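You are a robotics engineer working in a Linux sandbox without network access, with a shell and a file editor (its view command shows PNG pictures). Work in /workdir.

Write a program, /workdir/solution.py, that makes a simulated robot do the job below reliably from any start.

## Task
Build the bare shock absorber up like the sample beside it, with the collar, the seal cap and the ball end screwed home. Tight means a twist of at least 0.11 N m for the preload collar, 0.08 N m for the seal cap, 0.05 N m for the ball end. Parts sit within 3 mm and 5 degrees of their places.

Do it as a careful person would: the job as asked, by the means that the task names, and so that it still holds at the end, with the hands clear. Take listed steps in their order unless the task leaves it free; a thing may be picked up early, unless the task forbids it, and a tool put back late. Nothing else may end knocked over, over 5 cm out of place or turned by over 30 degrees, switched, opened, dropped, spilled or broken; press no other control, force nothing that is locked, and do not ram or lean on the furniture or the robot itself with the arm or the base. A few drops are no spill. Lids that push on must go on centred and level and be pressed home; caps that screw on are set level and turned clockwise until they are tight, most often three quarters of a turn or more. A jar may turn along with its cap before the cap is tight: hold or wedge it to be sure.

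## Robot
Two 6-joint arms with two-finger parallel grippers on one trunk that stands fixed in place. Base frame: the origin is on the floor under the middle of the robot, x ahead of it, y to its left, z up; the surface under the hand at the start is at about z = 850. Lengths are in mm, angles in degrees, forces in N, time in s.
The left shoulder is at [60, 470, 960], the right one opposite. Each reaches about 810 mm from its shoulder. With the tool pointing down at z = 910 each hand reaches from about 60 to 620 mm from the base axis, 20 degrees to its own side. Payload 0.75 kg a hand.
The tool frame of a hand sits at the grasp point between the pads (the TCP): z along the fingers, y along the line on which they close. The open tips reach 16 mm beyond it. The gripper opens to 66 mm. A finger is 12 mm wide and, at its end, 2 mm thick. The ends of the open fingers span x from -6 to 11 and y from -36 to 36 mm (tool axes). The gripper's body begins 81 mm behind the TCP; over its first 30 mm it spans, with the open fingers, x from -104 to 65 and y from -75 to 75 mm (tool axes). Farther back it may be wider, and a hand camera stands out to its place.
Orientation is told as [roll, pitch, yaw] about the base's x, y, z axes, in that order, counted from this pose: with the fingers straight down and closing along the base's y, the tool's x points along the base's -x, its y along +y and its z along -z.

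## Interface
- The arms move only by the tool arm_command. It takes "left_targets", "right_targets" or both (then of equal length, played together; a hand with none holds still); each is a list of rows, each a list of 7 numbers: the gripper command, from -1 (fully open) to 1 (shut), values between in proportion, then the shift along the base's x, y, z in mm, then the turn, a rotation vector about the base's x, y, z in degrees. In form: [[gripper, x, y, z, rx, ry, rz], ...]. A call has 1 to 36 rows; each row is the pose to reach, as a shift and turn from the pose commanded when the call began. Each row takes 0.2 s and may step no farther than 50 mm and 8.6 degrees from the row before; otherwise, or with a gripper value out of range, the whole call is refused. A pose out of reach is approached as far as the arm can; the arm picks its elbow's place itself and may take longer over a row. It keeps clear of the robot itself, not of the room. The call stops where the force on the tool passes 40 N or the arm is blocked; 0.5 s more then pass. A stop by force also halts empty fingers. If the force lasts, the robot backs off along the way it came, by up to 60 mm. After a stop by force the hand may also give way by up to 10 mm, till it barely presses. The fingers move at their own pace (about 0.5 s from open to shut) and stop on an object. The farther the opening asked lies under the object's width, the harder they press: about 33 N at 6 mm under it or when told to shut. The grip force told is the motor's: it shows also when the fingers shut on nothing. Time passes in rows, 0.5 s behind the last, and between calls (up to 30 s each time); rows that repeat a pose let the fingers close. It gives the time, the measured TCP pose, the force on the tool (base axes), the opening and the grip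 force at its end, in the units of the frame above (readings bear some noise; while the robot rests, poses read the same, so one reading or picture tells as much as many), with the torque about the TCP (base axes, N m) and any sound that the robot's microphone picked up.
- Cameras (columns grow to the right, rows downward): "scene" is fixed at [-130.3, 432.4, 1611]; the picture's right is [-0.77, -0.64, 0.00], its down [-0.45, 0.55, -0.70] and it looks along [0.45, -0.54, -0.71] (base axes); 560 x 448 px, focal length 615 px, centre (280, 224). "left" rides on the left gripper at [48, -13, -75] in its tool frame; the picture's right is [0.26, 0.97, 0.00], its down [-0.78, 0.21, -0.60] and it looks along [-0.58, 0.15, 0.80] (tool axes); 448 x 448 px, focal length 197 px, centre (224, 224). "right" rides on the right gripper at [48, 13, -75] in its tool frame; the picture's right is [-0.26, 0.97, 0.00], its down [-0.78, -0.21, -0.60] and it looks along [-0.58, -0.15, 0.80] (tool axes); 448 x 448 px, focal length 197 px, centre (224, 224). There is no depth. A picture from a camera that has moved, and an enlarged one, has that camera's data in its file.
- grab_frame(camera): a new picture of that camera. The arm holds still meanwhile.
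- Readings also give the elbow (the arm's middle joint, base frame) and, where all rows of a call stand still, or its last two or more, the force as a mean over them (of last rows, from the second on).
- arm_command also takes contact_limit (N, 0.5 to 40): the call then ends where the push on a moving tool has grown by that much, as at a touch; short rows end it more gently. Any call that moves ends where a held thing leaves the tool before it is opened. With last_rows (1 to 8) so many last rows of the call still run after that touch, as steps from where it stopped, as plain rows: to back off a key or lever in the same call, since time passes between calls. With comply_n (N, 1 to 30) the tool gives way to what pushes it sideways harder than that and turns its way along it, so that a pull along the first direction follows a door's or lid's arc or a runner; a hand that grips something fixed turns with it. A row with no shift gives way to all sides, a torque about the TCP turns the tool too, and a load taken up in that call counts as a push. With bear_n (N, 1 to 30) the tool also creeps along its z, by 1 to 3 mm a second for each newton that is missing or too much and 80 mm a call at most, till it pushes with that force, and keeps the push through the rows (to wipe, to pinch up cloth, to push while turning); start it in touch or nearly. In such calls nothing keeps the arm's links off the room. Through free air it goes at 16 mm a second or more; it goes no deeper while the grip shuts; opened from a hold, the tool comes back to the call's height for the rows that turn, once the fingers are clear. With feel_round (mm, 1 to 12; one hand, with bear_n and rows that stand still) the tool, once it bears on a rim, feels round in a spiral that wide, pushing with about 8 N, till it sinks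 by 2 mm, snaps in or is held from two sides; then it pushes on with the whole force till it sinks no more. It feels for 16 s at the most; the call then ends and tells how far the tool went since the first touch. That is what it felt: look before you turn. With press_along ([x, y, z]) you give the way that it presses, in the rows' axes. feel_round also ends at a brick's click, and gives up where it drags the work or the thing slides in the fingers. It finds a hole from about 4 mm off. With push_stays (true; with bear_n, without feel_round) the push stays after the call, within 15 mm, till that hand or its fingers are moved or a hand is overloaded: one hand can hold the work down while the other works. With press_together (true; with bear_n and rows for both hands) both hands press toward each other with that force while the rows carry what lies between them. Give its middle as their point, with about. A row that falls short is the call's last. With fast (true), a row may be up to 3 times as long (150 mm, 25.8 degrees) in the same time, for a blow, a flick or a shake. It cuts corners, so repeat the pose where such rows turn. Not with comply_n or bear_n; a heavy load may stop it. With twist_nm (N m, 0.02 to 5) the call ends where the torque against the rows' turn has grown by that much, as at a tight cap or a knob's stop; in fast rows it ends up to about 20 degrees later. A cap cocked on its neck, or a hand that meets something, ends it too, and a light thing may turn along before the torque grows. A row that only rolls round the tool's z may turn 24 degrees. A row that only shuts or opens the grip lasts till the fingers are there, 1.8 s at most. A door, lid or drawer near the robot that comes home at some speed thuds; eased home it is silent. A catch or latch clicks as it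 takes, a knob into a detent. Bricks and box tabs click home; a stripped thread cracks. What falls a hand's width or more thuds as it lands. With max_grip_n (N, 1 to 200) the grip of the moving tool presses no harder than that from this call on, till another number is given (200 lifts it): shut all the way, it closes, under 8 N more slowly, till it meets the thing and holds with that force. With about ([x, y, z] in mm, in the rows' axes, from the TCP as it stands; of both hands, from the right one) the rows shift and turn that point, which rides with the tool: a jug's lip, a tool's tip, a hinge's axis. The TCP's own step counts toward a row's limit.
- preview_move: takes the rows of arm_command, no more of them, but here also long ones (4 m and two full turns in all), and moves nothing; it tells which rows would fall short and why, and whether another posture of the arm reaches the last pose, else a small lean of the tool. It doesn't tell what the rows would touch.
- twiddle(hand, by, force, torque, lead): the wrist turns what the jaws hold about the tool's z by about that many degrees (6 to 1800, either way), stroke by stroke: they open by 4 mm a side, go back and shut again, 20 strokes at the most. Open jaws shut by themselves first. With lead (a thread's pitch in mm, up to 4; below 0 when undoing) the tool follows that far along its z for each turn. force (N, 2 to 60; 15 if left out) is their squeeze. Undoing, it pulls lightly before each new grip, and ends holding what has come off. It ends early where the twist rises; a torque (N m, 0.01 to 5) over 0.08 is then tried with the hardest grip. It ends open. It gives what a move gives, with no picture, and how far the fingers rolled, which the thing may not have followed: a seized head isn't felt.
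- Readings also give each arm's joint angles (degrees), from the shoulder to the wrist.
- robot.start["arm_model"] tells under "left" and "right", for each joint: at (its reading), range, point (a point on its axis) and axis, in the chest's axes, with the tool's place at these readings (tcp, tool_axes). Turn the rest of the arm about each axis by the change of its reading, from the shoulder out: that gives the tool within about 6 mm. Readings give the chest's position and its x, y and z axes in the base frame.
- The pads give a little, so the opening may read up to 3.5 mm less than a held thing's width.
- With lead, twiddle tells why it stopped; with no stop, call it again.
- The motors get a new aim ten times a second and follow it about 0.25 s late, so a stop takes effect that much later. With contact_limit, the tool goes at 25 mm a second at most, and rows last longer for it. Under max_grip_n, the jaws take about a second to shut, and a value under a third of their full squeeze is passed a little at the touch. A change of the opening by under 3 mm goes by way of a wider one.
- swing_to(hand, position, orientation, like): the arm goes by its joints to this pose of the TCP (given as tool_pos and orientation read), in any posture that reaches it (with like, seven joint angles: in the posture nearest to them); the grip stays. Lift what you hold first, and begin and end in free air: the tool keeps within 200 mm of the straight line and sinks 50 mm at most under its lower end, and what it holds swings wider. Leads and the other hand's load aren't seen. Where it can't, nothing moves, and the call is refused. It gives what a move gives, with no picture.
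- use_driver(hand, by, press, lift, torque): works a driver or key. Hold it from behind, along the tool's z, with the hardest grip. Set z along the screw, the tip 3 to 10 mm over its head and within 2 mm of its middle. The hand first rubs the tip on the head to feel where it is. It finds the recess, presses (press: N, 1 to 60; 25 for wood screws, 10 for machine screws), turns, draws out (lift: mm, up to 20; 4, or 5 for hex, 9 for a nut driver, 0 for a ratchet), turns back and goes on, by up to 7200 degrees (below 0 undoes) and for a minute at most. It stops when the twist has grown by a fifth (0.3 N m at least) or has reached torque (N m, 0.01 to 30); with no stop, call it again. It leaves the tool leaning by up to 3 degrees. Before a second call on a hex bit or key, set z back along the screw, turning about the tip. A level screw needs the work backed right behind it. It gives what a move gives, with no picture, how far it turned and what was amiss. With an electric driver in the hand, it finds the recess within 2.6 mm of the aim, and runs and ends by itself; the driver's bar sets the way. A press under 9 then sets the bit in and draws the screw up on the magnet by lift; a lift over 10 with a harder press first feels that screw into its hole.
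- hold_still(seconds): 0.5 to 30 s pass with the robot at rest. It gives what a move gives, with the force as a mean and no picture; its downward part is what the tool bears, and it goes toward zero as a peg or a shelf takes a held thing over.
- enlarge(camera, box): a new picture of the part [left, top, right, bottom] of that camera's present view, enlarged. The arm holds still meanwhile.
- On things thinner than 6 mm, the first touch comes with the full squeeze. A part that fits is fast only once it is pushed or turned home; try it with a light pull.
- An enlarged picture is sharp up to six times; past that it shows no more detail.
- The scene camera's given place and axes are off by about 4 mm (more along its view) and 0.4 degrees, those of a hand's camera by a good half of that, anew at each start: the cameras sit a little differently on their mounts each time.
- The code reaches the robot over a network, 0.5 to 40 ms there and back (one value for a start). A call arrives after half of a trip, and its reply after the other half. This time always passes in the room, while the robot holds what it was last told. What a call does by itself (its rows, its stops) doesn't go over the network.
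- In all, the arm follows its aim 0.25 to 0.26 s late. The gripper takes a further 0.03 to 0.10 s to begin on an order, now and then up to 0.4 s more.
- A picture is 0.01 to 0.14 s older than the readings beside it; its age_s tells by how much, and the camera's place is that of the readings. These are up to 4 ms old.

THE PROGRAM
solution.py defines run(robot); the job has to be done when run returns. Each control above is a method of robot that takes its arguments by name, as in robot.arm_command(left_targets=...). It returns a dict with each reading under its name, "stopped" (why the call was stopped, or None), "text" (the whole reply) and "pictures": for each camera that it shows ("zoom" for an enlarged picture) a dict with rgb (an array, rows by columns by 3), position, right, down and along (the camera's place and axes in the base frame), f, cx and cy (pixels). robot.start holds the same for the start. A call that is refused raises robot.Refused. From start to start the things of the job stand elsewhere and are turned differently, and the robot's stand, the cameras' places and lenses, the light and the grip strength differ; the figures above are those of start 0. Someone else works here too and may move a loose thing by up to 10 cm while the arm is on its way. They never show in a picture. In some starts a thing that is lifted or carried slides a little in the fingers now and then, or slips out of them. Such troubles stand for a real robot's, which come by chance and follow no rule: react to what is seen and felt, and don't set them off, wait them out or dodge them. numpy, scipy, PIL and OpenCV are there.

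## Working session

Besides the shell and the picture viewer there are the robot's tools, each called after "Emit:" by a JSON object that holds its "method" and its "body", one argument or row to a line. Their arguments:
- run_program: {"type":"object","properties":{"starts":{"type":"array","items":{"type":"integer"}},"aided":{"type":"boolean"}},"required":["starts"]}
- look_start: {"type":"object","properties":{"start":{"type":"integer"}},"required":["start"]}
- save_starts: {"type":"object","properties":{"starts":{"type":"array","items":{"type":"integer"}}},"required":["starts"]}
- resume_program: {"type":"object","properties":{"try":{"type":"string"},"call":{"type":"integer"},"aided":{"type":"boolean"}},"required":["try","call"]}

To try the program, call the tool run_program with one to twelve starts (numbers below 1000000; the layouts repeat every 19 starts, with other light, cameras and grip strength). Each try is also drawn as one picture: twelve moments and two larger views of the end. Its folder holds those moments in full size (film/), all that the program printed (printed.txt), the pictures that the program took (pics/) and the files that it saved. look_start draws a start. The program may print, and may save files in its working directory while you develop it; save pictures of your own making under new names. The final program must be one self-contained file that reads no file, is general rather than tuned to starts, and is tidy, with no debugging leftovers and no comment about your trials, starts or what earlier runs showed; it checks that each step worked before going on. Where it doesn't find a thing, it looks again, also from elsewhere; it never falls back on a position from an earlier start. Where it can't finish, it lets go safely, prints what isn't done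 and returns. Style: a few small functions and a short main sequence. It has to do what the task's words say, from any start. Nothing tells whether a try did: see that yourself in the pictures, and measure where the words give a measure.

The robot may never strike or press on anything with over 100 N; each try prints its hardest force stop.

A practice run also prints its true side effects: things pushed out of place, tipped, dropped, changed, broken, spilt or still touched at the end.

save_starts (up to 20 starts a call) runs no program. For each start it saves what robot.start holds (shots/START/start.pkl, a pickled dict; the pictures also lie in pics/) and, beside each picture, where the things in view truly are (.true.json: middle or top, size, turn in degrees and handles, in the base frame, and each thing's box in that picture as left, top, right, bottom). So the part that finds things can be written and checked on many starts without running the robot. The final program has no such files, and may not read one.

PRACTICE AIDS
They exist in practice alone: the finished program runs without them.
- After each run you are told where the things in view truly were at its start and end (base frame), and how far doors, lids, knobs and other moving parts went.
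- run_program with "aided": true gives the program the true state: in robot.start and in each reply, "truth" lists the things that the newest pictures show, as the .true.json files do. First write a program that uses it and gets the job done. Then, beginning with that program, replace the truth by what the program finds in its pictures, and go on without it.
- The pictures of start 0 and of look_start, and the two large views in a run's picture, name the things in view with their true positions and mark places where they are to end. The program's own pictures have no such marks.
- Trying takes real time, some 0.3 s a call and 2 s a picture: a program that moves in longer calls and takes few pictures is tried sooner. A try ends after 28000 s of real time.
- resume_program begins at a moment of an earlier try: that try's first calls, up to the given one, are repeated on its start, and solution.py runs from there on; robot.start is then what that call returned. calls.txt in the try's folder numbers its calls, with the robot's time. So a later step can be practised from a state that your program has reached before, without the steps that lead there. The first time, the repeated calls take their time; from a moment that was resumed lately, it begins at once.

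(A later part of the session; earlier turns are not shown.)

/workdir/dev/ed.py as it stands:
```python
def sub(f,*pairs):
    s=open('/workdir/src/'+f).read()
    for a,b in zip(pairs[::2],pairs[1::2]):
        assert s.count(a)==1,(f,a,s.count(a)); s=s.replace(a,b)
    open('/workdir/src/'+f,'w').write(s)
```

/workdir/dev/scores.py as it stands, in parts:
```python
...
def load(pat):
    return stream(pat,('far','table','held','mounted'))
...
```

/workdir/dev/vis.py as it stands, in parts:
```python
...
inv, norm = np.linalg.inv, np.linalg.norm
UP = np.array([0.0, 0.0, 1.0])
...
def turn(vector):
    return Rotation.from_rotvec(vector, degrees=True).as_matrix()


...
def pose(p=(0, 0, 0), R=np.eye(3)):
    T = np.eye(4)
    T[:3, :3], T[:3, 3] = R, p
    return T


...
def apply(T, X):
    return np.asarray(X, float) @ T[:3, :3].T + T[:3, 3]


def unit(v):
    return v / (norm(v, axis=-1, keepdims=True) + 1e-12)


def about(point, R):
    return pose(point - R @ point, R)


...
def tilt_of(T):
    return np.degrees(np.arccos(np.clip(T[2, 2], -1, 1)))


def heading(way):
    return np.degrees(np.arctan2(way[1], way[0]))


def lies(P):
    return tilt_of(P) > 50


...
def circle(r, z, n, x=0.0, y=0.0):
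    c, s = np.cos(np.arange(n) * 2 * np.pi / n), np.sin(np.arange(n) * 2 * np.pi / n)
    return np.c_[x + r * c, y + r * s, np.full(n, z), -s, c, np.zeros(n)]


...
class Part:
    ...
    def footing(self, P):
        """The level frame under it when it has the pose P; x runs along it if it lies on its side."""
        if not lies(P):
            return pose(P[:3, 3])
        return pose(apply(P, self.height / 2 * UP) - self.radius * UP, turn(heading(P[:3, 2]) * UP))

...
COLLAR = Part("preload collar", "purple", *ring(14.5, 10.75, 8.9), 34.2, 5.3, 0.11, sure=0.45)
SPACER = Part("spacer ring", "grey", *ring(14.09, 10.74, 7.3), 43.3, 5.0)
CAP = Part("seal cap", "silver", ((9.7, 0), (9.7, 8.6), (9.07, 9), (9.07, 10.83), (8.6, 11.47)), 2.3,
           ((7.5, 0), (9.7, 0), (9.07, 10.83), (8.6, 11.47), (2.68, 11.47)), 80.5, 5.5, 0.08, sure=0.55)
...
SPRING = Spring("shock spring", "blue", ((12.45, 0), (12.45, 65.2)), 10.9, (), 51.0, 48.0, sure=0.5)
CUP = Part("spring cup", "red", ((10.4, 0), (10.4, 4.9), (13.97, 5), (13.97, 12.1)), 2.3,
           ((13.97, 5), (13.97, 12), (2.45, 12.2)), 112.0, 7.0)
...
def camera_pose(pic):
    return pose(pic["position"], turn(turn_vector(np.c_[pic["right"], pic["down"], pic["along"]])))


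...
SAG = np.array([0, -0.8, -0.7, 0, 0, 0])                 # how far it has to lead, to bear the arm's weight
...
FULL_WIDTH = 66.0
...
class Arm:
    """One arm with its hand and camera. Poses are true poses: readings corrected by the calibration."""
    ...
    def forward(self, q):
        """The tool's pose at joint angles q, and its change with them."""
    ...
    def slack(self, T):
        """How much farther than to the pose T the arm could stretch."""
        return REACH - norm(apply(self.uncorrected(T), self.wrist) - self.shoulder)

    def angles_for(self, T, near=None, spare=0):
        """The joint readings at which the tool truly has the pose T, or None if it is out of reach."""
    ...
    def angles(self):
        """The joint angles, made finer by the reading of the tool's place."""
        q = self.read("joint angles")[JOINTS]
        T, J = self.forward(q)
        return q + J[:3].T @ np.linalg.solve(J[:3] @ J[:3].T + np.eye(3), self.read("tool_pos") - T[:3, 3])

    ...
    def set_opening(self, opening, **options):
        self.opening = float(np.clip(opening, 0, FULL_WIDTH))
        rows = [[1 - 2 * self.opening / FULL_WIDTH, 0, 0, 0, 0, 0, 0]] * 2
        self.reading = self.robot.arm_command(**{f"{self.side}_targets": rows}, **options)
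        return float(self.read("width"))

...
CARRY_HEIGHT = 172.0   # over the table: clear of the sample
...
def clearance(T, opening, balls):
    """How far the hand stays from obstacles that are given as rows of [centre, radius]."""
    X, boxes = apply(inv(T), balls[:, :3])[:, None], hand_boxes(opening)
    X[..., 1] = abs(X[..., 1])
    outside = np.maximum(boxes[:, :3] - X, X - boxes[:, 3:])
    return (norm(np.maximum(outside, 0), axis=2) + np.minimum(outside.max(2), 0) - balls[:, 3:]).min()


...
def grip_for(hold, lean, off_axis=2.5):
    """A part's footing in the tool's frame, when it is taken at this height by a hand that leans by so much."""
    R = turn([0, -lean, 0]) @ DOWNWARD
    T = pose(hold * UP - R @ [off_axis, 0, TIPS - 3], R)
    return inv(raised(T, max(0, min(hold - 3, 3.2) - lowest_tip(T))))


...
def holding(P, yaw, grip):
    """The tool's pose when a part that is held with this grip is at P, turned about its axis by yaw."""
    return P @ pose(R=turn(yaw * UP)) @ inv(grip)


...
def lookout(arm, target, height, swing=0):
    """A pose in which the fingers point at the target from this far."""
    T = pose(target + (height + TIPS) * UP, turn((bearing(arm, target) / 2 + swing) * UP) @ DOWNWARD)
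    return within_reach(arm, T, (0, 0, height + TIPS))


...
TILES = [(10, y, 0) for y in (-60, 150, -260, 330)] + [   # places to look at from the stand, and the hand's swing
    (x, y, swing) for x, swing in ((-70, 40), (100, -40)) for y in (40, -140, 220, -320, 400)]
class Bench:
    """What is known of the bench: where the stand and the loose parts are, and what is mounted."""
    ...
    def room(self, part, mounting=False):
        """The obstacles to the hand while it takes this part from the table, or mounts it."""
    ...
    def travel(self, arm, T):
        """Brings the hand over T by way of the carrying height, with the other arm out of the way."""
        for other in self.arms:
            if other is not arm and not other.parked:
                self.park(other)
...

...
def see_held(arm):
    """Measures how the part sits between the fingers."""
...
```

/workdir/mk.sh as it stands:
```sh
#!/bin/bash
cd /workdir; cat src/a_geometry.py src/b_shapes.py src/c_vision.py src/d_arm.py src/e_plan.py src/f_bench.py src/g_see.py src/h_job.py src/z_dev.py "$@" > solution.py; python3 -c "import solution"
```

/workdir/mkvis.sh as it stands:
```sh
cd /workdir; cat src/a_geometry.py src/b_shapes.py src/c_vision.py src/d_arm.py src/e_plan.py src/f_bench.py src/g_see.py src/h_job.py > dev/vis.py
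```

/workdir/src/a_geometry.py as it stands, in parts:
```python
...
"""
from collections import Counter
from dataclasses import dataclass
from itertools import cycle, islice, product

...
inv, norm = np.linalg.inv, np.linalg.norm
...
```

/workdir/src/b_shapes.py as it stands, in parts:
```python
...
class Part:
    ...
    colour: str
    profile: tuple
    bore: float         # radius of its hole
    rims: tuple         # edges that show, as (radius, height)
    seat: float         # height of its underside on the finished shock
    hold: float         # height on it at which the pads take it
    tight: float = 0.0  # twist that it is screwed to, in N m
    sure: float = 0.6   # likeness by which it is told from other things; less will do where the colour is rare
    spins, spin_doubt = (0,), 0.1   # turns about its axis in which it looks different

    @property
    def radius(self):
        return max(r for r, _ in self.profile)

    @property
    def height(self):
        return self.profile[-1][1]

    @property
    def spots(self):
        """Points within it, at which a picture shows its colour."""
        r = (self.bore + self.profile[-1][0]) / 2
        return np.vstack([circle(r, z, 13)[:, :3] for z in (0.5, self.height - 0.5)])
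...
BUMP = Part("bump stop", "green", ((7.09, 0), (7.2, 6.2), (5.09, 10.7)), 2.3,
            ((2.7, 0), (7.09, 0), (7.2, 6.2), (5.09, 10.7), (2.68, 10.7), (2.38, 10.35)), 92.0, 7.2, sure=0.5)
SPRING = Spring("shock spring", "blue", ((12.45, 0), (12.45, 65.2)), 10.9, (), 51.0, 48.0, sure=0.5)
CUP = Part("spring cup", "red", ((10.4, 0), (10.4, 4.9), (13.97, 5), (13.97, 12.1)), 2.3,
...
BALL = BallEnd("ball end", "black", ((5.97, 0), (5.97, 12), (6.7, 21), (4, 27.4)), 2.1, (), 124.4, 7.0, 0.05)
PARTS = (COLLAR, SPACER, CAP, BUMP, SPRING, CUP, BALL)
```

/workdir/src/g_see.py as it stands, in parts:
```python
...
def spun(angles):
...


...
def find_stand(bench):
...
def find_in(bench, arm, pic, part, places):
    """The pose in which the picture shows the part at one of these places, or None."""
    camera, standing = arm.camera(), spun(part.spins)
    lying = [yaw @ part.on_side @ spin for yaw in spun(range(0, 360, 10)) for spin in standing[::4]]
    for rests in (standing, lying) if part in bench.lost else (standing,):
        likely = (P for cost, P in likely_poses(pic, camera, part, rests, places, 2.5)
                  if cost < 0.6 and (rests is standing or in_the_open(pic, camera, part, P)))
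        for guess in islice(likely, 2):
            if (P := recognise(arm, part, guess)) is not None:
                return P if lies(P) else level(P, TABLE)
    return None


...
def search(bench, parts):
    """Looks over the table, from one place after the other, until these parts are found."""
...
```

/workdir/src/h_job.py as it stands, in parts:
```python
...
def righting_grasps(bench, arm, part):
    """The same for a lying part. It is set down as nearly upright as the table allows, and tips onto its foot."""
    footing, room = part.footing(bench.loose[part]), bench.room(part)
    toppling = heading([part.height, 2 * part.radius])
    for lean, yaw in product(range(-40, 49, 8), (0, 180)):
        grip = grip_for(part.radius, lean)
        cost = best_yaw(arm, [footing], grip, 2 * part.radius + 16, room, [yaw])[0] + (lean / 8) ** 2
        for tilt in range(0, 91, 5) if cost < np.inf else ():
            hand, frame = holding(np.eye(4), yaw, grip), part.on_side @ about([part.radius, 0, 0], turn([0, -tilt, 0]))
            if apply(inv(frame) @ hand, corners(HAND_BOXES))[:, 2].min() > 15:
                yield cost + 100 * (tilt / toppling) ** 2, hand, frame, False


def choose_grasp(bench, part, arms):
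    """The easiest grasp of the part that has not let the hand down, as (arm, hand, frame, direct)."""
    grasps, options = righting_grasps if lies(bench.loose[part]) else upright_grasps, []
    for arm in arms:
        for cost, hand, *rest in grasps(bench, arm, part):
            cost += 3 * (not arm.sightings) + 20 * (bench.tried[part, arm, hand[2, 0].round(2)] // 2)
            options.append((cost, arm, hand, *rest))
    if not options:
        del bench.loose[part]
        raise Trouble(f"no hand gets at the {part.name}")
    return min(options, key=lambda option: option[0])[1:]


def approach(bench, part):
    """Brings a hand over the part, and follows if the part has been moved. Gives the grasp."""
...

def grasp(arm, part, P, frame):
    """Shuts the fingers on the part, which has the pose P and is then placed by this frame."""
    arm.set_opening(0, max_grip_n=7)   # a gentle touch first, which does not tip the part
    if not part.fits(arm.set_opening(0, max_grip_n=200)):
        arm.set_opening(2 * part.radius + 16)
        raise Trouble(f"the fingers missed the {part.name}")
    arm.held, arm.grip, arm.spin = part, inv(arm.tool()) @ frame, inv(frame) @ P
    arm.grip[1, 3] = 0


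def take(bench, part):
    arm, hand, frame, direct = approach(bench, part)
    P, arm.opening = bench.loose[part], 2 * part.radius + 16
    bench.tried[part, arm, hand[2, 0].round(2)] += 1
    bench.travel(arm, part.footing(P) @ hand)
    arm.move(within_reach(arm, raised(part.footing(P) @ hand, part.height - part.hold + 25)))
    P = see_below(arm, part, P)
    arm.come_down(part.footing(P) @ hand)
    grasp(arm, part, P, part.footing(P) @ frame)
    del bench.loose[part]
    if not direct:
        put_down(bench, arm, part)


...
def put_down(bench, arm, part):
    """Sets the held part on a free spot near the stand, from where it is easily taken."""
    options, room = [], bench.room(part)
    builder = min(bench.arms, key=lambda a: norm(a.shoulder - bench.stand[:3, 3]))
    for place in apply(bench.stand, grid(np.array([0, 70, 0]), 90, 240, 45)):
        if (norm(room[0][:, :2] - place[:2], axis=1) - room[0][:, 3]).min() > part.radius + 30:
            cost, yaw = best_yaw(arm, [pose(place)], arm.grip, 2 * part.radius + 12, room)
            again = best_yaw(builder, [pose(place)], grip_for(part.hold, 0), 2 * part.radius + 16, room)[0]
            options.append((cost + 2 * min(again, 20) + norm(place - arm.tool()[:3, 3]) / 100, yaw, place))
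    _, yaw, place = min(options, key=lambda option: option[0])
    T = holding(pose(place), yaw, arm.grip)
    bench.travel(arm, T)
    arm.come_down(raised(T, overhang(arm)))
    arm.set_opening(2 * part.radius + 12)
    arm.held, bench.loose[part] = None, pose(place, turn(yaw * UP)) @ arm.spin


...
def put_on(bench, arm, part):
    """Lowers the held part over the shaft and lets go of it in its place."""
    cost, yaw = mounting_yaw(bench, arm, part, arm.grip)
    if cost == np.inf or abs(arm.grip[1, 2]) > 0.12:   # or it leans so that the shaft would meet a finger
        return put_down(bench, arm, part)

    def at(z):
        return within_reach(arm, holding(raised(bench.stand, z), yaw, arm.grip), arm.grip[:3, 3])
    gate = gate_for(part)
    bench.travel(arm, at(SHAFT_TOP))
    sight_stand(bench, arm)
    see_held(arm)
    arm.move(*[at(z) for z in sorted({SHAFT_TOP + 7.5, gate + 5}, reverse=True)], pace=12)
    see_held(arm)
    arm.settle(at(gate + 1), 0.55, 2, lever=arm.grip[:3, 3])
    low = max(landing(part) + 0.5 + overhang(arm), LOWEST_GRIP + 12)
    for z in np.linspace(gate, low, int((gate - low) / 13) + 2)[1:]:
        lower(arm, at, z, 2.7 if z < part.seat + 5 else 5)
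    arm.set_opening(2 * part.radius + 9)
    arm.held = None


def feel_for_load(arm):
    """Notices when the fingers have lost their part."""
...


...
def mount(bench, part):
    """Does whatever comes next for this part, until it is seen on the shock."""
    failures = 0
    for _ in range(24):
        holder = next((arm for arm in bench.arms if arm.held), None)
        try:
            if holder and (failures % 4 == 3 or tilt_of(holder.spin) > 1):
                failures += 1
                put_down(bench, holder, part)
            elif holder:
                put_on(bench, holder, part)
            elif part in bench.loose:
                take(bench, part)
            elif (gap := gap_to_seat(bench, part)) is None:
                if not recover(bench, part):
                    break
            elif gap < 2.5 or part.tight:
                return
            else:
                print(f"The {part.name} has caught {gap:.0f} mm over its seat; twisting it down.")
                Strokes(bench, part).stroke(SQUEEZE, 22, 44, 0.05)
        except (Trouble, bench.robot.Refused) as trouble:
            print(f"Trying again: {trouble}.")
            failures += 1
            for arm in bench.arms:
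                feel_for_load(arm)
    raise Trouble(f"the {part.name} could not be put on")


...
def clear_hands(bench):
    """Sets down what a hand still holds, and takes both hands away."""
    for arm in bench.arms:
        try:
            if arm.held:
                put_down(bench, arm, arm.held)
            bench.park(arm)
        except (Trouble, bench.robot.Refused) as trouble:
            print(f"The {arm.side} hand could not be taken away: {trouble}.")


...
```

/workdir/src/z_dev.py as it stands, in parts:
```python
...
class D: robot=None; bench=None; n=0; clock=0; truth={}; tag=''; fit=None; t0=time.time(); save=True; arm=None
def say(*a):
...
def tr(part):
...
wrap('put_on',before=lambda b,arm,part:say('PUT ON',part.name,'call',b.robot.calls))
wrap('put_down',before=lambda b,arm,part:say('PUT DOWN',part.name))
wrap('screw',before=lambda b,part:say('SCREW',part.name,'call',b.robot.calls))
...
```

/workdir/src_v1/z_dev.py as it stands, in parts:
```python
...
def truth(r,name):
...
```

View /workdir/dev/v.png

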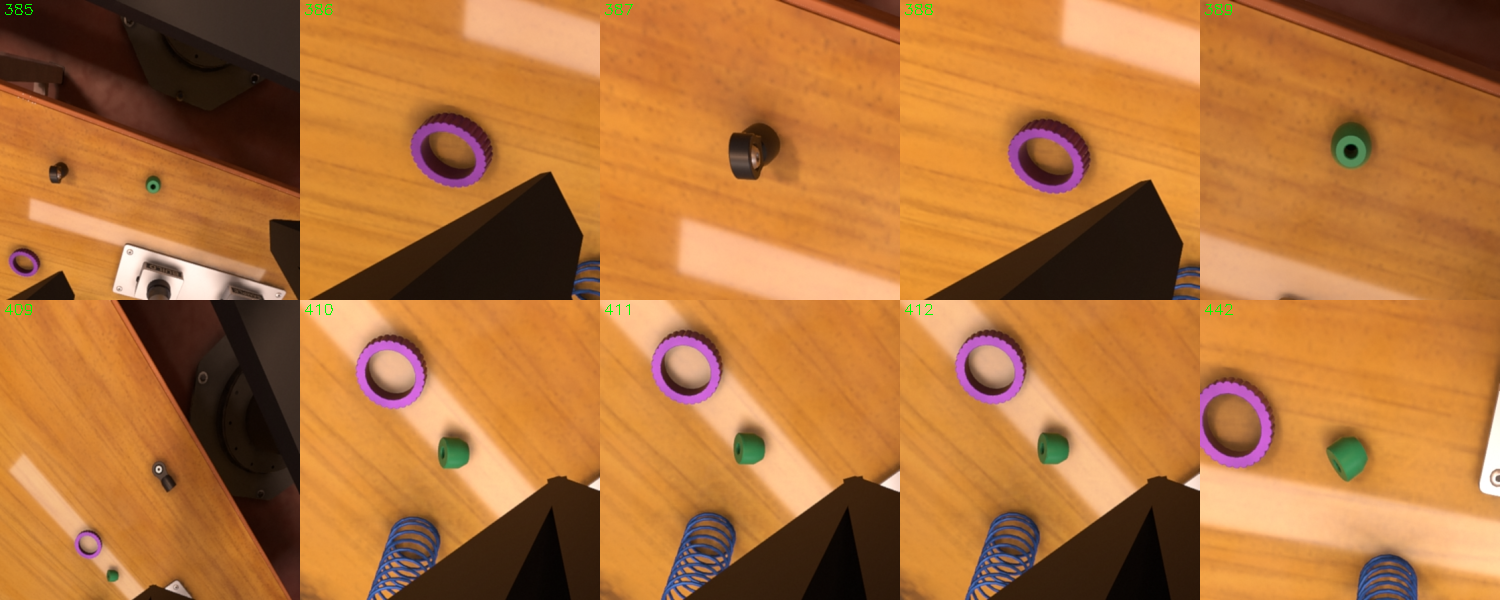

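```bash
cd /workdir; cp -r src src_bak45; python3 - <<'E'
import sys; sys.path.insert(0,'/workdir/dev')
from ed import sub
sub('b_shapes.py','''    spins, spin_doubt = (0,), 0.1   # turns about its axis in which it looks different
''','''    tilts: tuple = (90,)   # at which it can lie when it has fallen over
    spins, spin_doubt = (0,), 0.1   # turns about its axis in which it looks different
''')
sub('b_shapes.py','''    @property
    def on_side(self):
        """Its pose when it lies along x with its middle over the origin."""
        return pose([-self.height / 2, 0, self.radius], turn([0, 90, 0]))
''','''    def on_side(self, tilt):
        """Its pose when it lies along x, at this tilt, with its middle over the origin."""
        return pose(self.radius * UP, turn([0, tilt, 0])) @ pose(-self.height / 2 * UP)
''')
sub('b_shapes.py','''(2.38, 10.35)), 92.0, 7.2, sure=0.5)''','''(2.38, 10.35)), 92.0, 7.2,
            sure=0.5, tilts=(90, 115))''')
sub('g_see.py','''    lying = [yaw @ part.on_side @ spin for yaw in spun(range(0, 360, 10)) for spin in standing[::4]]
''','''    lying = [yaw @ part.on_side(tilt) @ spin
             for yaw, tilt, spin in product(spun(range(0, 360, 10)), part.tilts, standing[::4])]
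''')
sub('h_job.py','''    toppling = heading([part.height, 2 * part.radius])
''','''    lying = part.on_side(min(part.tilts, key=lambda tilt: abs(tilt - tilt_of(bench.loose[part]))))
    toppling = heading([part.height, 2 * part.radius])
''')
sub('h_job.py','''part.on_side @ about([part.radius, 0, 0]''','''lying @ about([part.radius, 0, 0]''')
E
grep -n "on_side" src/*.py
cat > src/exp15.py <<'E'


_real_run=_run
def _run(robot):
    pics={c:robot.grab_frame(camera=c)['pictures'][c] for c in ('scene','left','right')}
    robot.start=dict(robot.start,pictures=pics)
    init=Arm.__init__
    def fixed(self,robot,side):
        init(self,robot,side); self.command,self.sag=self.angles()+SAG/2,SAG
        self.mount=inv(self.forward(self.angles())[0])@camera_pose(pics[side])
    Arm.__init__=fixed
    bench=Bench(robot)
    for arm in bench.arms: arm.set_opening(FULL_WIDTH)
    find_stand(bench); search(bench,[p for p in PARTS if p not in (BUMP,BALL)])
    for part in (BUMP,BALL):
        bench.lost.add(part); events=[]; t0=D.clock; bench.tiles=cycle(TILES)
        for k in range(8):
            try:
                holder=next((a for a in bench.arms if a.held),None)
                if holder: put_down(bench,holder,part); continue
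                if part not in bench.loose:
                    search(bench,[part])
                    if part not in bench.loose: events.append('unfound'); break
                if not lies(bench.loose[part]):
                    approach(bench,part)
                    if not lies(bench.loose[part]): events.append('seen upright'); break
                take(bench,part); events.append('righted')
            except Trouble as e:
                events.append(str(e)[:40])
                for arm in bench.arms: feel_for_load(arm)
        t=D.truth[part.name]; msg=f"{part.name}: -> {t['tilt']} {events} {D.clock-t0:.0f}s"
        print(msg); say('RESULT',msg)
    clear_hands(bench)
E
./mk.sh src/exp15.py
```

```text
src/b_shapes.py:125:    def on_side(self, tilt):
src/g_see.py:128:    lying = [yaw @ part.on_side(tilt) @ spin
src/h_job.py:42:    lying = part.on_side(min(part.tilts, key=lambda tilt: abs(tilt - tilt_of(bench.loose[part]))))
```

Emit:
{"method": "resume_program", "body": {
  "try": "045_start4102",
  "call": 365,
  "aided": true
}}

```text
start 4102: the program ran to its end; ended at 1456 s after 178 calls; force stops 0; side effects: none; picture: runs/046_start4102/film.png
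truly, at the start (base frame, mm): bump stop middle [301.0, -17.0, 855.0], turned 10.0 degrees; spacer ring middle [319.0, 224.0, 854.0], turned 50.0 degrees; shock spring middle [449.0, -94.0, 882.0], turned 95.0 degrees; spring cup middle [306.0, 326.0, 856.0], turned -15.0 degrees; preload collar middle [397.0, -159.0, 854.0], turned -66.0 degrees; seal cap middle [476.0, 92.0, 856.0], turned -174.0 degrees; ball end middle [296.0, -135.0, 864.0], turned -165.0 degrees; steering wheel middle [566.0, 156.0, 1002.0], turned to 0.0 degrees (shut 0.0, open 35.0); steering trim knob middle [607.0, 168.0, 1043.0], turned to -0.0 degrees (shut -90.0, open 90.0); transmitter power switch middle [607.0, 217.0, 1042.0], slid to 0.0 (shut 0.0, open 8.0); yellow-ringed spare front wheel middle [560.0, 50.0, 867.0], turned -90.0 degrees; truing lever middle [626.0, -97.0, 1005.0], turned to -0.0 degrees (shut 0.0, open 28.0); radio transmitter middle [610.0, 182.0, 966.0], turned -90.0 degrees; truer switch middle [594.0, -46.0, 890.0], slid to 0.0 (shut 0.0, open 12.0); truer arbor middle [633.0, -120.0, 920.0], turned to -0.0 degrees (shut 0.0, open 360.0); sanding block middle [590.0, -315.0, 865.0], turned 0.0 degrees
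truly, at the end (base frame, mm): bump stop middle [401.0, -116.0, 857.0], turned 39.0 degrees; spacer ring middle [319.0, 224.0, 854.0], turned 50.0 degrees; shock spring middle [449.0, -94.0, 882.0], turned 95.0 degrees; spring cup middle [306.0, 326.0, 856.0], turned -15.0 degrees; preload collar middle [397.0, -159.0, 854.0], turned -66.0 degrees; seal cap middle [476.0, 92.0, 856.0], turned -174.0 degrees; ball end middle [278.0, -189.0, 864.0], turned -55.0 degrees; pack C connector middle [556.0, 589.0, 879.0], turned to -0.0 degrees (shut 0.0, open 40.0); charging lead plug middle [565.0, 477.0, 853.0], turned 0.0 degrees; battery pack middle [556.0, 603.0, 869.0], turned -90.0 degrees; transmitter power switch middle [607.0, 217.0, 1042.0], slid to 0.0 (shut 0.0, open 8.0); steering wheel middle [566.0, 156.0, 1002.0], turned to 0.0 degrees (shut 0.0, open 35.0)
truly, parts that move: steering wheel turns from 0 (shut) to 35 (open) degrees: 0 at the start, 0 to 0 on the way, 0 at the end; steering trim knob turns from -90 (shut) to 90 (open) degrees: -0 at the start, -0 to -0 on the way, -0 at the end; transmitter power switch slides from 0 (shut) to 8 (open) mm: 0 at the start, 0 to 0 on the way, 0 at the end; truing lever turns from 0 (shut) to 28 (open) degrees: -0 at the start, -0 to -0 on the way, -0 at the end; truer switch slides from 0 (shut) to 12 (open) mm: 0 at the start, 0 to 0 on the way, 0 at the end; truer arbor turns from 0 (shut) to 360 (open) degrees: -0 at the start, -0 to -0 on the way, -0 at the end; pack C connector turns from 0 (shut) to 40 (open) degrees: -0 at the start, -0 to -0 on the way, -0 at the end; throttle trigger turns from 0 (shut) to 24 (open) degrees: -0 at the start, -0 to -0 on the way, -0 at the end
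bump stop: -> 115 ['no hand gets at the bump stop', 'no hand gets at the bump stop', 'no hand gets at the bump stop', 'no hand gets at the bump stop', 'no hand gets at the bump stop', 'no hand gets at the bump stop', 'no hand gets at the bump stop', 'no hand gets at the bump stop'] 548s
ball end: -> 0 ['righted', 'seen upright'] 260s
```

```bash
cd /workdir; grep -n "bump\|STAND" runs/046_start4102/log.txt | head -40 | cut -c1-220
```

```text
5: 566.0 STAND [377.25 -17.9  850.    -0.    -0.    -0.29]
41: 642.0    likely bump stop [(0.58, [404.0, -114.0])]
42: 642.0  [15] far bump stop share 0.21 off [-0.33 -0.19  0.    0.    0.01 -0.  ] doubt [2.  2.  0.4 0.2 0.2 0.1]
44: 642.0    likely bump stop [(0.55, [406.0, -118.0]), (0.58, [405.0, -118.0])]
45: 642.0  [16] far bump stop share 0.43 off [ 0.9   0.97 -0.95  1.29 -1.95 -0.  ] doubt [2.  2.  2.  6.  6.  0.1]
47: 642.0 TAKE bump stop call 44
48: 642.0 TROUBLE in choose_grasp : no hand gets at the bump stop
49: 642.0 TROUBLE in take : no hand gets at the bump stop
55: 751.1    likely bump stop [(0.63, [406.0, -114.0])]
56: 751.1    likely bump stop [(0.53, [407.0, -117.0]), (0.56, [408.0, -116.0])]
57: 751.1  [17] far bump stop share 0.50 off [ 1.81  2.52 -1.51  0.11 -2.58 -0.  ] doubt [2.  2.  2.  6.  6.  0.1]
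59: 751.1 TAKE bump stop call 59
60: 751.1 TROUBLE in choose_grasp : no hand gets at the bump stop
61: 751.1 TROUBLE in take : no hand gets at the bump stop
66: 835.5    likely bump stop [(0.64, [402.0, -112.0])]
67: 835.5    likely bump stop [(0.56, [406.0, -114.0]), (0.57, [405.0, -116.0])]
68: 835.5  [18] far bump stop share 0.56 off [ 0.39 -0.97 -0.08 -1.7   5.87  0.  ] doubt [2.  2.  2.  6.  6.  0.1]
70: 835.5 TAKE bump stop call 71
71: 835.5 TROUBLE in choose_grasp : no hand gets at the bump stop
72: 835.5 TROUBLE in take : no hand gets at the bump stop
74: 858.2    likely bump stop [(0.67, [405.0, -112.0])]
75: 858.2    likely bump stop [(0.44, [407.0, -116.0]), (0.56, [407.0, -116.0])]
76: 858.2  [19] far bump stop share 0.37 off [ 0.94  0.77 -0.27 -0.19 -3.26  0.  ] doubt [2.  2.  2.  6.  6.  0.1]
78: 858.2 TAKE bump stop call 75
79: 858.2 TROUBLE in choose_grasp : no hand gets at the bump stop
80: 858.2 TROUBLE in take : no hand gets at the bump stop
85: 953.9    likely bump stop [(0.54, [404.0, -114.0])]
86: 953.9  [20] far bump stop share 0.22 off [-0.4   0.2  -0.01 -0.    0.01  0.  ] doubt [2.  2.  0.4 0.2 0.2 0.1]
88: 953.9    likely bump stop [(0.5, [406.0, -118.0]), (0.54, [405.0, -118.0])]
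89: 953.9  [21] far bump stop share 0.40 off [ 0.45  1.39 -0.88  1.37 -1.83  0.  ] doubt [2.  2.  2.  6.  6.  0.1]
91: 953.9 TAKE bump stop call 89
92: 953.9 TROUBLE in choose_grasp : no hand gets at the bump stop
93: 953.9 TROUBLE in take : no hand gets at the bump stop
99:1066.6    likely bump stop [(0.61, [406.0, -114.0])]
100:1066.6    likely bump stop [(0.53, [407.0, -117.0]), (0.55, [407.0, -110.0])]
101:1066.6  [22] far bump stop share 0.49 off [ 1.87  2.64 -1.69 -0.25 -2.48 -0.  ] doubt [2.  2.  2.  6.  6.  0.1]
103:1066.6 TAKE bump stop call 104
104:1066.6 TROUBLE in choose_grasp : no hand gets at the bump stop
105:1066.6 TROUBLE in take : no hand gets at the bump stop
110:1156.8    likely bump stop [(0.65, [403.0, -111.0])]
```

```bash
cd /workdir; ls shots | head -30 | tr '\n' ' '; sed -n 1,50p runs/046_start4102/log.txt | cut -c1-200; ls runs/046_start4102 | head -30 | tr '\n' ' '
```

```text
0 1 10 11 12 13 14 15 16 17 18 19 2 20 21 22 23 24 25 26 27 28 29 3 30 31 32 33 34 35  560.0   open 66 l tips [ 282.02  463.07 1143.85] tilt 4.4 F [-3. -2. -3.] w 66.0 g 0.2
 561.3   open 66 r tips [ 302.73 -154.01 1103.41] tilt 2.1 F [ 1. -1.  0.] w 65.8 g 0.0
 566.0    likely stand [(0.28, [378.0, -18.0]), (0.51, [372.0, -18.0])]
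 566.0  [1] scene share 0.72 off [-0.25 -0.4   0.49  0.22  0.07 -0.29] doubt [5.  5.  2.  0.7 0.7 3. ]
 566.0 STAND [377.25 -17.9  850.    -0.    -0.    -0.29]
 583.4  [2] fingers share 0.74 off [-0.04  2.77 -6.77 -0.02 -0.    0.04] doubt [2.5  2.5  2.5  0.05 0.05 0.05]
 583.4  [3] stand share 0.82 off [-1.58  5.21 -3.37  1.42 -0.84 -2.96] doubt [18.  18.  18.   3.6  3.6  3.6]
 587.4  [4] stand share 0.67 off [ 0.05 -0.5   0.43  0.78  0.05 -0.05] doubt [4.  4.  4.  0.8 0.8 0.8]
 593.1  [5] stand share 0.83 off [-0.02  0.06 -0.67  0.11  0.11  0.06] doubt [4.  4.  4.  0.8 0.8 0.8]
 593.1 cal right [ 0.01 -0.28 -0.22  0.58  1.65 -2.77  8.91  0.48  1.36  0.06 -0.09 -0.05  0.12  0.48 -0.04]
 597.1 SCAN right [387. -78. 850.]
 597.1    likely preload collar [(0.27, [400.0, -156.0]), (0.83, [482.0, -86.0])]
 597.1  [6] far preload collar share 0.66 off [ 0.16 -0.58 -0.34  0.04  0.07 -0.  ] doubt [2.  2.  0.4 0.2 0.2 0.1]
 597.1     like 0.81 colour 0.96 ok [ 400.11 -156.53  849.66] spin -0 true [397.0, -159.0, 854.0] yaw -66.0 tilt 0 age 0
 597.1    likely spacer ring [(0.6, [479.0, -89.0]), (0.77, [448.0, -93.0])]
 597.1    likely seal cap [(0.77, [472.0, -91.0]), (0.88, [429.0, 69.0])]
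 597.1    likely shock spring [(0.48, [452.0, -91.0]), (0.48, [452.0, -91.0])]
 597.1  [7] far shock spring share 0.61 off [-0.58 -0.08 -0.01 -0.06  0.   91.58] doubt [ 2.   2.   0.4  0.2  0.2 20. ]
 597.1     like 0.68 colour 1.00 ok [451.36 -91.03 849.99] spin 92 true [449.0, -94.0, 882.0] yaw 95.0 tilt 0 age 0
 597.1    likely spring cup [(0.72, [401.0, -156.0])]
 609.0  [8] fingers share 0.83 off [-2.52  1.74 -0.32 -0.    0.    0.01] doubt [2.5  2.5  2.5  0.05 0.05 0.05]
 609.0  [9] stand share 0.80 off [-10.25  -8.47   2.41  -2.94   2.84   0.77] doubt [18.  18.  18.   3.6  3.6  3.6]
 613.0  [10] stand share 0.84 off [ 0.42 -1.29  0.9  -0.65 -0.54 -0.01] doubt [4.  4.  4.  0.8 0.8 0.8]
 618.4  [11] stand share 0.80 off [-0.66  0.74  0.35 -0.19 -0.05  0.  ] doubt [4.  4.  4.  0.8 0.8 0.8]
 618.4 cal left [ 0.97  0.08  0.15 -4.1   0.67 -1.28  2.39 -2.52  1.57  0.2  -0.39 -0.08  0.01 -0.09  0.02]
 622.2 SCAN left [388. 132. 850.]
 622.2    likely spacer ring [(0.23, [321.0, 228.0]), (0.91, [437.0, -14.0])]
 622.2  [12] far spacer ring share 0.75 off [-0.23  0.04 -0.5  -0.07 -0.02 -0.  ] doubt [2.  2.  0.4 0.2 0.2 0.1]
 622.2     like 0.88 colour 1.00 ok [320.78 228.09 849.5 ] spin -0 true [319.0, 224.0, 854.0] yaw 50.0 tilt 0 age 0
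 622.2    likely seal cap [(0.2, [477.0, 94.0]), (0.74, [472.0, 95.0])]
 622.2  [13] far seal cap share 0.43 off [-0.26  0.34 -0.06  0.01  0.02 -0.  ] doubt [2.  2.  0.4 0.2 0.2 0.1]
 622.2     like 0.66 colour 0.92 ok [476.74  94.39 849.94] spin -0 true [476.0, 92.0, 856.0] yaw -174.0 tilt 0 age 0
 622.2    likely spring cup [(0.95, [410.0, 49.0])]
 629.9 SCAN right [ 386. -278.  850.]
 629.9    likely spring cup [(0.66, [400.0, -156.0]), (0.91, [401.0, -409.0])]
 635.4 SCAN left [389. 312. 850.]
 635.4    likely spring cup [(0.13, [306.0, 330.0])]
 635.4  [14] far spring cup share 0.74 off [-0.37  0.29 -0.08  0.01  0.03  0.  ] doubt [2.  2.  0.4 0.2 0.2 0.1]
 635.4     like 0.90 colour 1.00 ok [305.54 330.34 849.92] spin 0 true [306.0, 326.0, 856.0] yaw -15.0 tilt 0 age 0
 642.0 SCAN right [387. -78. 850.]
 642.0    likely bump stop [(0.58, [404.0, -114.0])]
 642.0  [15] far bump stop share 0.21 off [-0.33 -0.19  0.    0.    0.01 -0.  ] doubt [2.  2.  0.4 0.2 0.2 0.1]
 642.0     like 0.26 colour 1.00 NO [ 403.61 -114.14  850.  ] spin -0 true [401.0, -116.0, 857.0] yaw 39.0 tilt 115 age 0
 642.0    likely bump stop [(0.55, [406.0, -118.0]), (0.58, [405.0, -118.0])]
 642.0  [16] far bump stop share 0.43 off [ 0.9   0.97 -0.95  1.29 -1.95 -0.  ] doubt [2.  2.  2.  6.  6.  0.1]
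 642.0     like 0.61 colour 1.00 ok [ 406.12 -119.24  859.04] spin 78 true [401.0, -116.0, 857.0] yaw 39.0 tilt 115 age 0
 642.0 TAKE bump stop call 44
 642.0 TROUBLE in choose_grasp : no hand gets at the bump stop
 642.0 TROUBLE in take : no hand gets at the bump stop
 665.0 SCAN left [388. 132. 850.]
calls.txt film film.png log.txt pics plays.pkl printed.txt solution.py t001.jpg t001.pkl t002.jpg t002.pkl t003.jpg t003.pkl t004.jpg t004.pkl t005.jpg t005.pkl t006.jpg t006.pkl t007.jpg t007.pkl t008.jpg t008.pkl t009.jpg t009.pkl t010.jpg t010.pkl t011.jpg t011.pkl 
```

```bash
cd /workdir; bash mkvis.sh; cat > dev/t46.py <<'E'
import sys,pickle,time; sys.path.insert(0,'/workdir/dev')
import vis; from vis import *
np.set_printoptions(precision=1,suppress=True,linewidth=200)
class R: start=pickle.load(open('/workdir/shots/17/start.pkl','rb'))
b=Bench(R); b.stand=pose([377.25,-17.9,850])
b.loose={COLLAR:pose([400,-156.5,850]),SPRING:pose([451,-91,850]),SPACER:pose([320,228,850]),CAP:pose([477,94,850]),CUP:pose([305,330,850])}; b.far=502
for n in (16,17,18,19):
    d=pickle.load(open(f'/workdir/runs/046_start4102/t{n:03d}.pkl','rb')); P=d['tool']@d['lens']@d['T']
    print(n,'head %.0f tilt %.0f'%(heading(P[:3,2]),tilt_of(P)),BUMP.footing(P)[:3,3])
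    b.loose[BUMP]=P
    f=BUMP.footing(P); room=b.room(BUMP)
    for arm in b.arms[1:]:
      for yaw in (0,180):
        out=[]
        for lean in range(-40,49,8):
            T=holding(f,yaw,grip_for(BUMP.radius,lean)); op=2*BUMP.radius+16
            tw=np.degrees(np.arccos(unit(T[:2, 0]) @ unit(arm.shoulder[:2] - apply(T, arm.wrist)[:2])))
            out.append('%d:s%.0f t%.0f c%.0f %s'%(lean,arm.slack(T),tw,clearance(T,op,room[0]),arm.angles_for(T,spare=3) is not None))
        print(arm.side,yaw,out)
E
python3 dev/t46.py
```

```text
16 head 129 tilt 113 [ 403.  -115.4  849.7]
right 0 ['-40:s62 t67 c-21 True', '-32:s68 t70 c-7 True', '-24:s74 t73 c-2 True', '-16:s80 t76 c-5 True', '-8:s84 t79 c-5 True', '0:s89 t82 c-5 True', '8:s92 t86 c-5 True', '16:s94 t89 c-5 True', '24:s96 t93 c-5 True', '32:s96 t96 c-5 True', '40:s96 t98 c-6 True', '48:s94 t101 c-10 True']
right 180 ['-40:s96 t81 c-7 True', '-32:s96 t84 c-5 True', '-24:s96 t87 c-5 True', '-16:s95 t90 c-5 True', '-8:s93 t94 c-5 True', '0:s89 t97 c-5 True', '8:s85 t100 c-5 True', '16:s80 t104 c-5 True', '24:s75 t107 c-5 True', '32:s69 t110 c-3 True', '40:s63 t112 c-15 True', '48:s56 t114 c-26 True']
17 head 130 tilt 112 [ 402.9 -116.7  849.2]
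right 0 ['-40:s66 t69 c-21 True', '-32:s72 t71 c-7 True', '-24:s77 t74 c-2 True', '-16:s82 t77 c-4 True', '-8:s86 t80 c-4 True', '0:s90 t84 c-4 True', '8:s92 t87 c-4 True', '16:s94 t91 c-4 True', '24:s95 t94 c-4 True', '32:s95 t97 c-4 True', '40:s94 t100 c-7 True', '48:s92 t102 c-10 True']
right 180 ['-40:s94 t80 c-7 True', '-32:s95 t82 c-4 True', '-24:s95 t85 c-4 True', '-16:s95 t89 c-4 True', '-8:s93 t92 c-4 True', '0:s90 t96 c-4 True', '8:s87 t99 c-4 True', '16:s83 t102 c-4 True', '24:s78 t106 c-4 True', '32:s72 t108 c-3 True', '40:s67 t111 c-15 True', '48:s61 t113 c-27 True']
18 head 132 tilt 121 [ 403.4 -110.3  849.2]
right 0 ['-40:s65 t70 c-26 True', '-32:s70 t73 c-11 True', '-24:s75 t76 c-1 True', '-16:s79 t79 c-5 True', '-8:s82 t82 c-9 True', '0:s85 t85 c-9 True', '8:s87 t89 c-9 True', '16:s88 t92 c-9 True', '24:s88 t95 c-9 True', '32:s87 t98 c-9 True', '40:s85 t101 c-9 True', '48:s83 t104 c-10 True']
right 180 ['-40:s85 t78 c-9 True', '-32:s87 t81 c-9 True', '-24:s88 t84 c-9 True', '-16:s88 t87 c-9 True', '-8:s87 t91 c-9 True', '0:s85 t94 c-9 True', '8:s83 t97 c-9 True', '16:s79 t101 c-9 True', '24:s75 t104 c-3 True', '32:s71 t107 c-7 True', '40:s65 t109 c-20 True', '48:s60 t112 c-27 True']
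19 head 130 tilt 112 [ 403.3 -113.3  849.5]
right 0 ['-40:s63 t69 c-23 True', '-32:s69 t71 c-9 True', '-24:s74 t74 c-1 True', '-16:s79 t77 c-6 True', '-8:s84 t80 c-7 True', '0:s87 t84 c-7 True', '8:s90 t87 c-7 True', '16:s91 t91 c-7 True', '24:s92 t94 c-7 True', '32:s92 t97 c-7 True', '40:s91 t100 c-7 True', '48:s89 t102 c-10 True']
right 180 ['-40:s91 t80 c-7 True', '-32:s92 t82 c-7 True', '-24:s92 t85 c-7 True', '-16:s92 t89 c-7 True', '-8:s90 t92 c-7 True', '0:s88 t96 c-7 True', '8:s84 t99 c-7 True', '16:s80 t102 c-7 True', '24:s75 t105 c-5 True', '32:s70 t108 c-5 True', '40:s64 t111 c-17 True', '48:s58 t113 c-26 True']
```

```bash
cd /workdir; python3 - <<'E'
import sys; sys.path.insert(0,'/workdir/dev')
from ed import sub
sub('a_geometry.py','''from collections import Counter
''','''from collections import Counter
from copy import copy
''')
sub('h_job.py','''def choose_grasp(bench, part, arms):
    """The easiest grasp of the part that has not let the hand down, as (arm, hand, frame, direct)."""
    grasps, options = righting_grasps if lies(bench.loose[part]) else upright_grasps, []
''','''def grasps(bench, arm, part):
    return (righting_grasps if lies(bench.loose[part]) else upright_grasps)(bench, arm, part)


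def first_to_take(bench, part):
    """The part itself or, if no hand gets at it, the one that stands in the way."""
    cleared = copy(bench)
    for other in sorted(bench.loose, key=lambda p: p is not part):
        cleared.loose = {p: P for p, P in bench.loose.items() if p is part or p is not other}
        if any(any(grasps(cleared, arm, part)) for arm in bench.arms):
            return other
    return part


def choose_grasp(bench, part, arms):
    """The easiest grasp of the part that has not let the hand down, as (arm, hand, frame, direct)."""
    options = []
''')
sub('h_job.py','''    if not direct:
        put_down(bench, arm, part)
''','''    if not direct:
        put_down(bench, arm)
''')
sub('h_job.py','''    grasp(arm, part, P, frame)
    put_down(bench, arm, part)


def put_down(bench, arm, part):
    """Sets the held part on a free spot near the stand, from where it is easily taken."""
    options, room = [], bench.room(part)
''','''    grasp(arm, part, P, frame)
    put_down(bench, arm)


def put_down(bench, arm):
    """Sets the held part on a free spot near the stand, from where it is easily taken."""
    part, options, room = arm.held, [], bench.room(arm.held)
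''')
sub('h_job.py','''            options.append((cost + 2 * min(again, 20)''','''            cost += 50 * any(lies(P) and norm(P[:3, 3] - place) < 100 for P in bench.loose.values())
            options.append((cost + 2 * min(again, 20)''')
sub('h_job.py','''        return put_down(bench, arm, part)
''','''        return put_down(bench, arm)
''')
sub('h_job.py','''            if holder and (failures % 4 == 3 or tilt_of(holder.spin) > 1):
                failures += 1
                put_down(bench, holder, part)
''','''            if holder and (holder.held is not part or failures % 4 == 3 or tilt_of(holder.spin) > 1):
                failures += 1
                put_down(bench, holder)
''')
sub('h_job.py','''                take(bench, part)
''','''                take(bench, first_to_take(bench, part))
''')
sub('h_job.py','''put_down(bench, arm, arm.held)''','''put_down(bench, arm)''')
sub('z_dev.py','''lambda b,arm,part:say('PUT DOWN',part.name)''','''lambda b,arm:say('PUT DOWN',arm.held.name)''')
E
grep -n "put_down" src/[a-h]_*.py; bash mkvis.sh
cat >> dev/t46.py <<'E'
t=time.time(); print(first_to_take(b,BUMP).name, time.time()-t)
t=time.time(); print(first_to_take(b,CAP).name, time.time()-t)
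t=time.time(); print(first_to_take(b,COLLAR).name, time.time()-t)
del b.loose[SPRING]
arm,hand,frame,direct=choose_grasp(b,BUMP,b.arms); print(arm.side,hand,tilt_of(frame))
P=b.loose[BUMP]; print('tilt on release',tilt_of(inv(BUMP.footing(P)@frame)@P), apply(inv(BUMP.footing(P)@frame)@P,circle(7.09,0,8)[:,:3])[:,2])
E
python3 dev/t46.py | tail -10
cat > src/exp15.py <<'E'


class Done(Exception): pass
def _run(robot):
    pics={c:robot.grab_frame(camera=c)['pictures'][c] for c in ('scene','left','right')}
    robot.start=dict(robot.start,pictures=pics)
    init=Arm.__init__
    def fixed(self,robot,side):
        init(self,robot,side); self.command,self.sag=self.angles()+SAG/2,SAG
        self.mount=inv(self.forward(self.angles())[0])@camera_pose(pics[side])
    Arm.__init__=fixed
    bench=Bench(robot)
    for arm in bench.arms: arm.set_opening(FULL_WIDTH)
    find_stand(bench); search(bench,[COLLAR,SPRING])
    def stop(bench,arm,part):
        bench.travel(arm,lookout(arm,apply(bench.stand,[-60,0,0]),CARRY_HEIGHT)); see_held(arm); print('holds',part.name,tr(part)); raise Done
    globals()['put_on']=stop
    bench.tiles=cycle(TILES); t0=time.time()
    f=globals()['search']
    def limited(b,parts):
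        if time.time()-t0>600: raise Done
        f(b,parts)
    globals()['search']=limited
    try: mount(bench,BUMP)
    except Done: pass
    clear_hands(bench)
E
./mk.sh src/exp15.py
```

```text
src/h_job.py:116:        put_down(bench, arm)
src/h_job.py:136:    put_down(bench, arm)
src/h_job.py:139:def put_down(bench, arm):
src/h_job.py:171:        return put_down(bench, arm)
src/h_job.py:212:                put_down(bench, holder)
src/h_job.py:352:                put_down(bench, arm)
right 0 ['-40:s63 t69 c-23 True', '-32:s69 t71 c-9 True', '-24:s74 t74 c-1 True', '-16:s79 t77 c-6 True', '-8:s84 t80 c-7 True', '0:s87 t84 c-7 True', '8:s90 t87 c-7 True', '16:s91 t91 c-7 True', '24:s92 t94 c-7 True', '32:s92 t97 c-7 True', '40:s91 t100 c-7 True', '48:s89 t102 c-10 True']
right 180 ['-40:s91 t80 c-7 True', '-32:s92 t82 c-7 True', '-24:s92 t85 c-7 True', '-16:s92 t89 c-7 True', '-8:s90 t92 c-7 True', '0:s88 t96 c-7 True', '8:s84 t99 c-7 True', '16:s80 t102 c-7 True', '24:s75 t105 c-5 True', '32:s70 t108 c-5 True', '40:s64 t111 c-17 True', '48:s58 t113 c-26 True']
shock spring 0.04164481163024902
seal cap 0.02061629295349121
preload collar 0.06121492385864258
right [[-1.   0.  -0.3  6.6]
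 [ 0.   1.   0.   0. ]
 [ 0.3  0.  -1.  21. ]
 [ 0.   0.   0.   1. ]] 59.99999999999999
tilt on release 51.73620122979059 [ 0.1  1.7  5.7  9.6 11.2  9.6  5.6  1.7]
```

Emit:
{"method": "resume_program", "body": {
  "try": "045_start4102",
  "call": 365,
  "aided": true
}}

```text
start 4102: the program ran to its end; ended at 838 s after 124 calls; force stops 0; side effects: none; picture: runs/047_start4102/film.png
truly, at the start (base frame, mm): bump stop middle [301.0, -17.0, 855.0], turned 10.0 degrees; spacer ring middle [319.0, 224.0, 854.0], turned 50.0 degrees; shock spring middle [449.0, -94.0, 882.0], turned 95.0 degrees; spring cup middle [306.0, 326.0, 856.0], turned -15.0 degrees; preload collar middle [397.0, -159.0, 854.0], turned -66.0 degrees; seal cap middle [476.0, 92.0, 856.0], turned -174.0 degrees; ball end middle [296.0, -135.0, 864.0], turned -165.0 degrees; steering wheel middle [566.0, 156.0, 1002.0], turned to 0.0 degrees (shut 0.0, open 35.0); steering trim knob middle [607.0, 168.0, 1043.0], turned to -0.0 degrees (shut -90.0, open 90.0); transmitter power switch middle [607.0, 217.0, 1042.0], slid to 0.0 (shut 0.0, open 8.0); yellow-ringed spare front wheel middle [560.0, 50.0, 867.0], turned -90.0 degrees; truing lever middle [626.0, -97.0, 1005.0], turned to -0.0 degrees (shut 0.0, open 28.0); radio transmitter middle [610.0, 182.0, 966.0], turned -90.0 degrees; truer switch middle [594.0, -46.0, 890.0], slid to 0.0 (shut 0.0, open 12.0); truer arbor middle [633.0, -120.0, 920.0], turned to -0.0 degrees (shut 0.0, open 360.0); sanding block middle [590.0, -315.0, 865.0], turned 0.0 degrees
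truly, at the end (base frame, mm): bump stop middle [282.0, -56.0, 855.0], turned -179.0 degrees; spacer ring middle [319.0, 224.0, 854.0], turned 50.0 degrees; shock spring middle [328.0, -190.0, 882.0], turned -36.0 degrees; spring cup middle [306.0, 326.0, 856.0], turned -15.0 degrees; preload collar middle [397.0, -159.0, 854.0], turned -66.0 degrees; seal cap middle [476.0, 92.0, 856.0], turned -174.0 degrees; ball end middle [293.0, -160.0, 855.0], turned 180.0 degrees; pack C connector middle [556.0, 589.0, 879.0], turned to -0.0 degrees (shut 0.0, open 40.0); charging lead plug middle [565.0, 477.0, 853.0], turned 0.0 degrees; battery pack middle [556.0, 603.0, 869.0], turned -90.0 degrees; transmitter power switch middle [607.0, 217.0, 1042.0], slid to 0.0 (shut 0.0, open 8.0)
truly, parts that move: steering wheel turns from 0 (shut) to 35 (open) degrees: 0 at the start, 0 to 0 on the way, 0 at the end; steering trim knob turns from -90 (shut) to 90 (open) degrees: -0 at the start, -0 to -0 on the way, -0 at the end; transmitter power switch slides from 0 (shut) to 8 (open) mm: 0 at the start, 0 to 0 on the way, 0 at the end; truing lever turns from 0 (shut) to 28 (open) degrees: -0 at the start, -0 to -0 on the way, -0 at the end; truer switch slides from 0 (shut) to 12 (open) mm: 0 at the start, 0 to 0 on the way, 0 at the end; truer arbor turns from 0 (shut) to 360 (open) degrees: -0 at the start, -0 to -0 on the way, -0 at the end; pack C connector turns from 0 (shut) to 40 (open) degrees: -0 at the start, -0 to -0 on the way, -0 at the end; throttle trigger turns from 0 (shut) to 24 (open) degrees: -0 at the start, -0 to -0 on the way, -0 at the end
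holds bump stop true [314.0, -20.0, 1024.0] yaw 150.0 tilt 8 age 0
```

```bash
cd /workdir; grep -n "TAKE\|GRASP\|PUT\|TROUBLE\|GAP\|far bump" -A0 runs/047_start4102/log.txt | cut -c1-200
```

```text
23: 606.6 GAP bump stop None true [401.0, -116.0, 857.0] yaw 39.0 tilt 115 age 0
--
27: 609.5  [10] far bump stop share 0.46 off [ 0.89  2.75 -0.44  1.03 -2.02 -0.  ] doubt [2.  2.  2.  6.  6.  0.1]
--
29: 609.5 TAKE shock spring call 27
30: 609.5 GRASP shock spring right yaw -180 lean -8 direct True lies False tilt 90
--
41: 627.7  [13] far bump stop share 0.39 off [ 0.42  1.6   0.52  0.78 -2.26  0.  ] doubt [2.  2.  2.  6.  6.  0.1]
--
43: 627.7 GRASP shock spring right yaw -180 lean -8 direct True lies False tilt 90
--
50: 670.1 PUT DOWN shock spring
--
54: 687.1 TAKE bump stop call 52
55: 687.1 GRASP bump stop right yaw -0 lean -16 direct False lies True tilt 30
--
63: 691.1  [16] far bump stop share 0.48 off [ 0.96  1.88 -0.98  0.61 -1.86 -0.  ] doubt [2.  2.  2.  6.  6.  0.1]
--
68: 691.1 GRASP bump stop right yaw -0 lean -16 direct False lies True tilt 30
--
75: 726.9 PUT DOWN bump stop
--
79: 740.6 TAKE bump stop call 73
80: 740.6 GRASP bump stop right yaw 180 lean 16 direct False lies True tilt 35
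--
90: 746.0  [21] far bump stop share 0.32 off [-1.49 -0.06 -0.01 -0.02 -0.01  0.  ] doubt [2.  2.  0.4 0.2 0.2 0.1]
--
93: 746.0  [22] far bump stop share 0.41 off [ 1.71 -1.32 -2.   -0.42  1.62  0.  ] doubt [2.  2.  2.  6.  6.  0.1]
--
95: 746.0 GRASP bump stop right yaw 180 lean 16 direct False lies True tilt 35
--
102: 779.5 PUT DOWN bump stop
--
106: 793.1 TAKE bump stop call 94
107: 793.1 GRASP bump stop right yaw 70 lean 8 direct True lies False tilt 90
--
117: 799.1  [26] far bump stop share 0.30 off [ 0.    0.06 -0.05  0.02 -0.03  0.  ] doubt [2.  2.  0.4 0.2 0.2 0.1]
--
119: 799.1 GRASP bump stop right yaw 70 lean 8 direct True lies False tilt 90
--
131: 820.7 PUT DOWN bump stop
```

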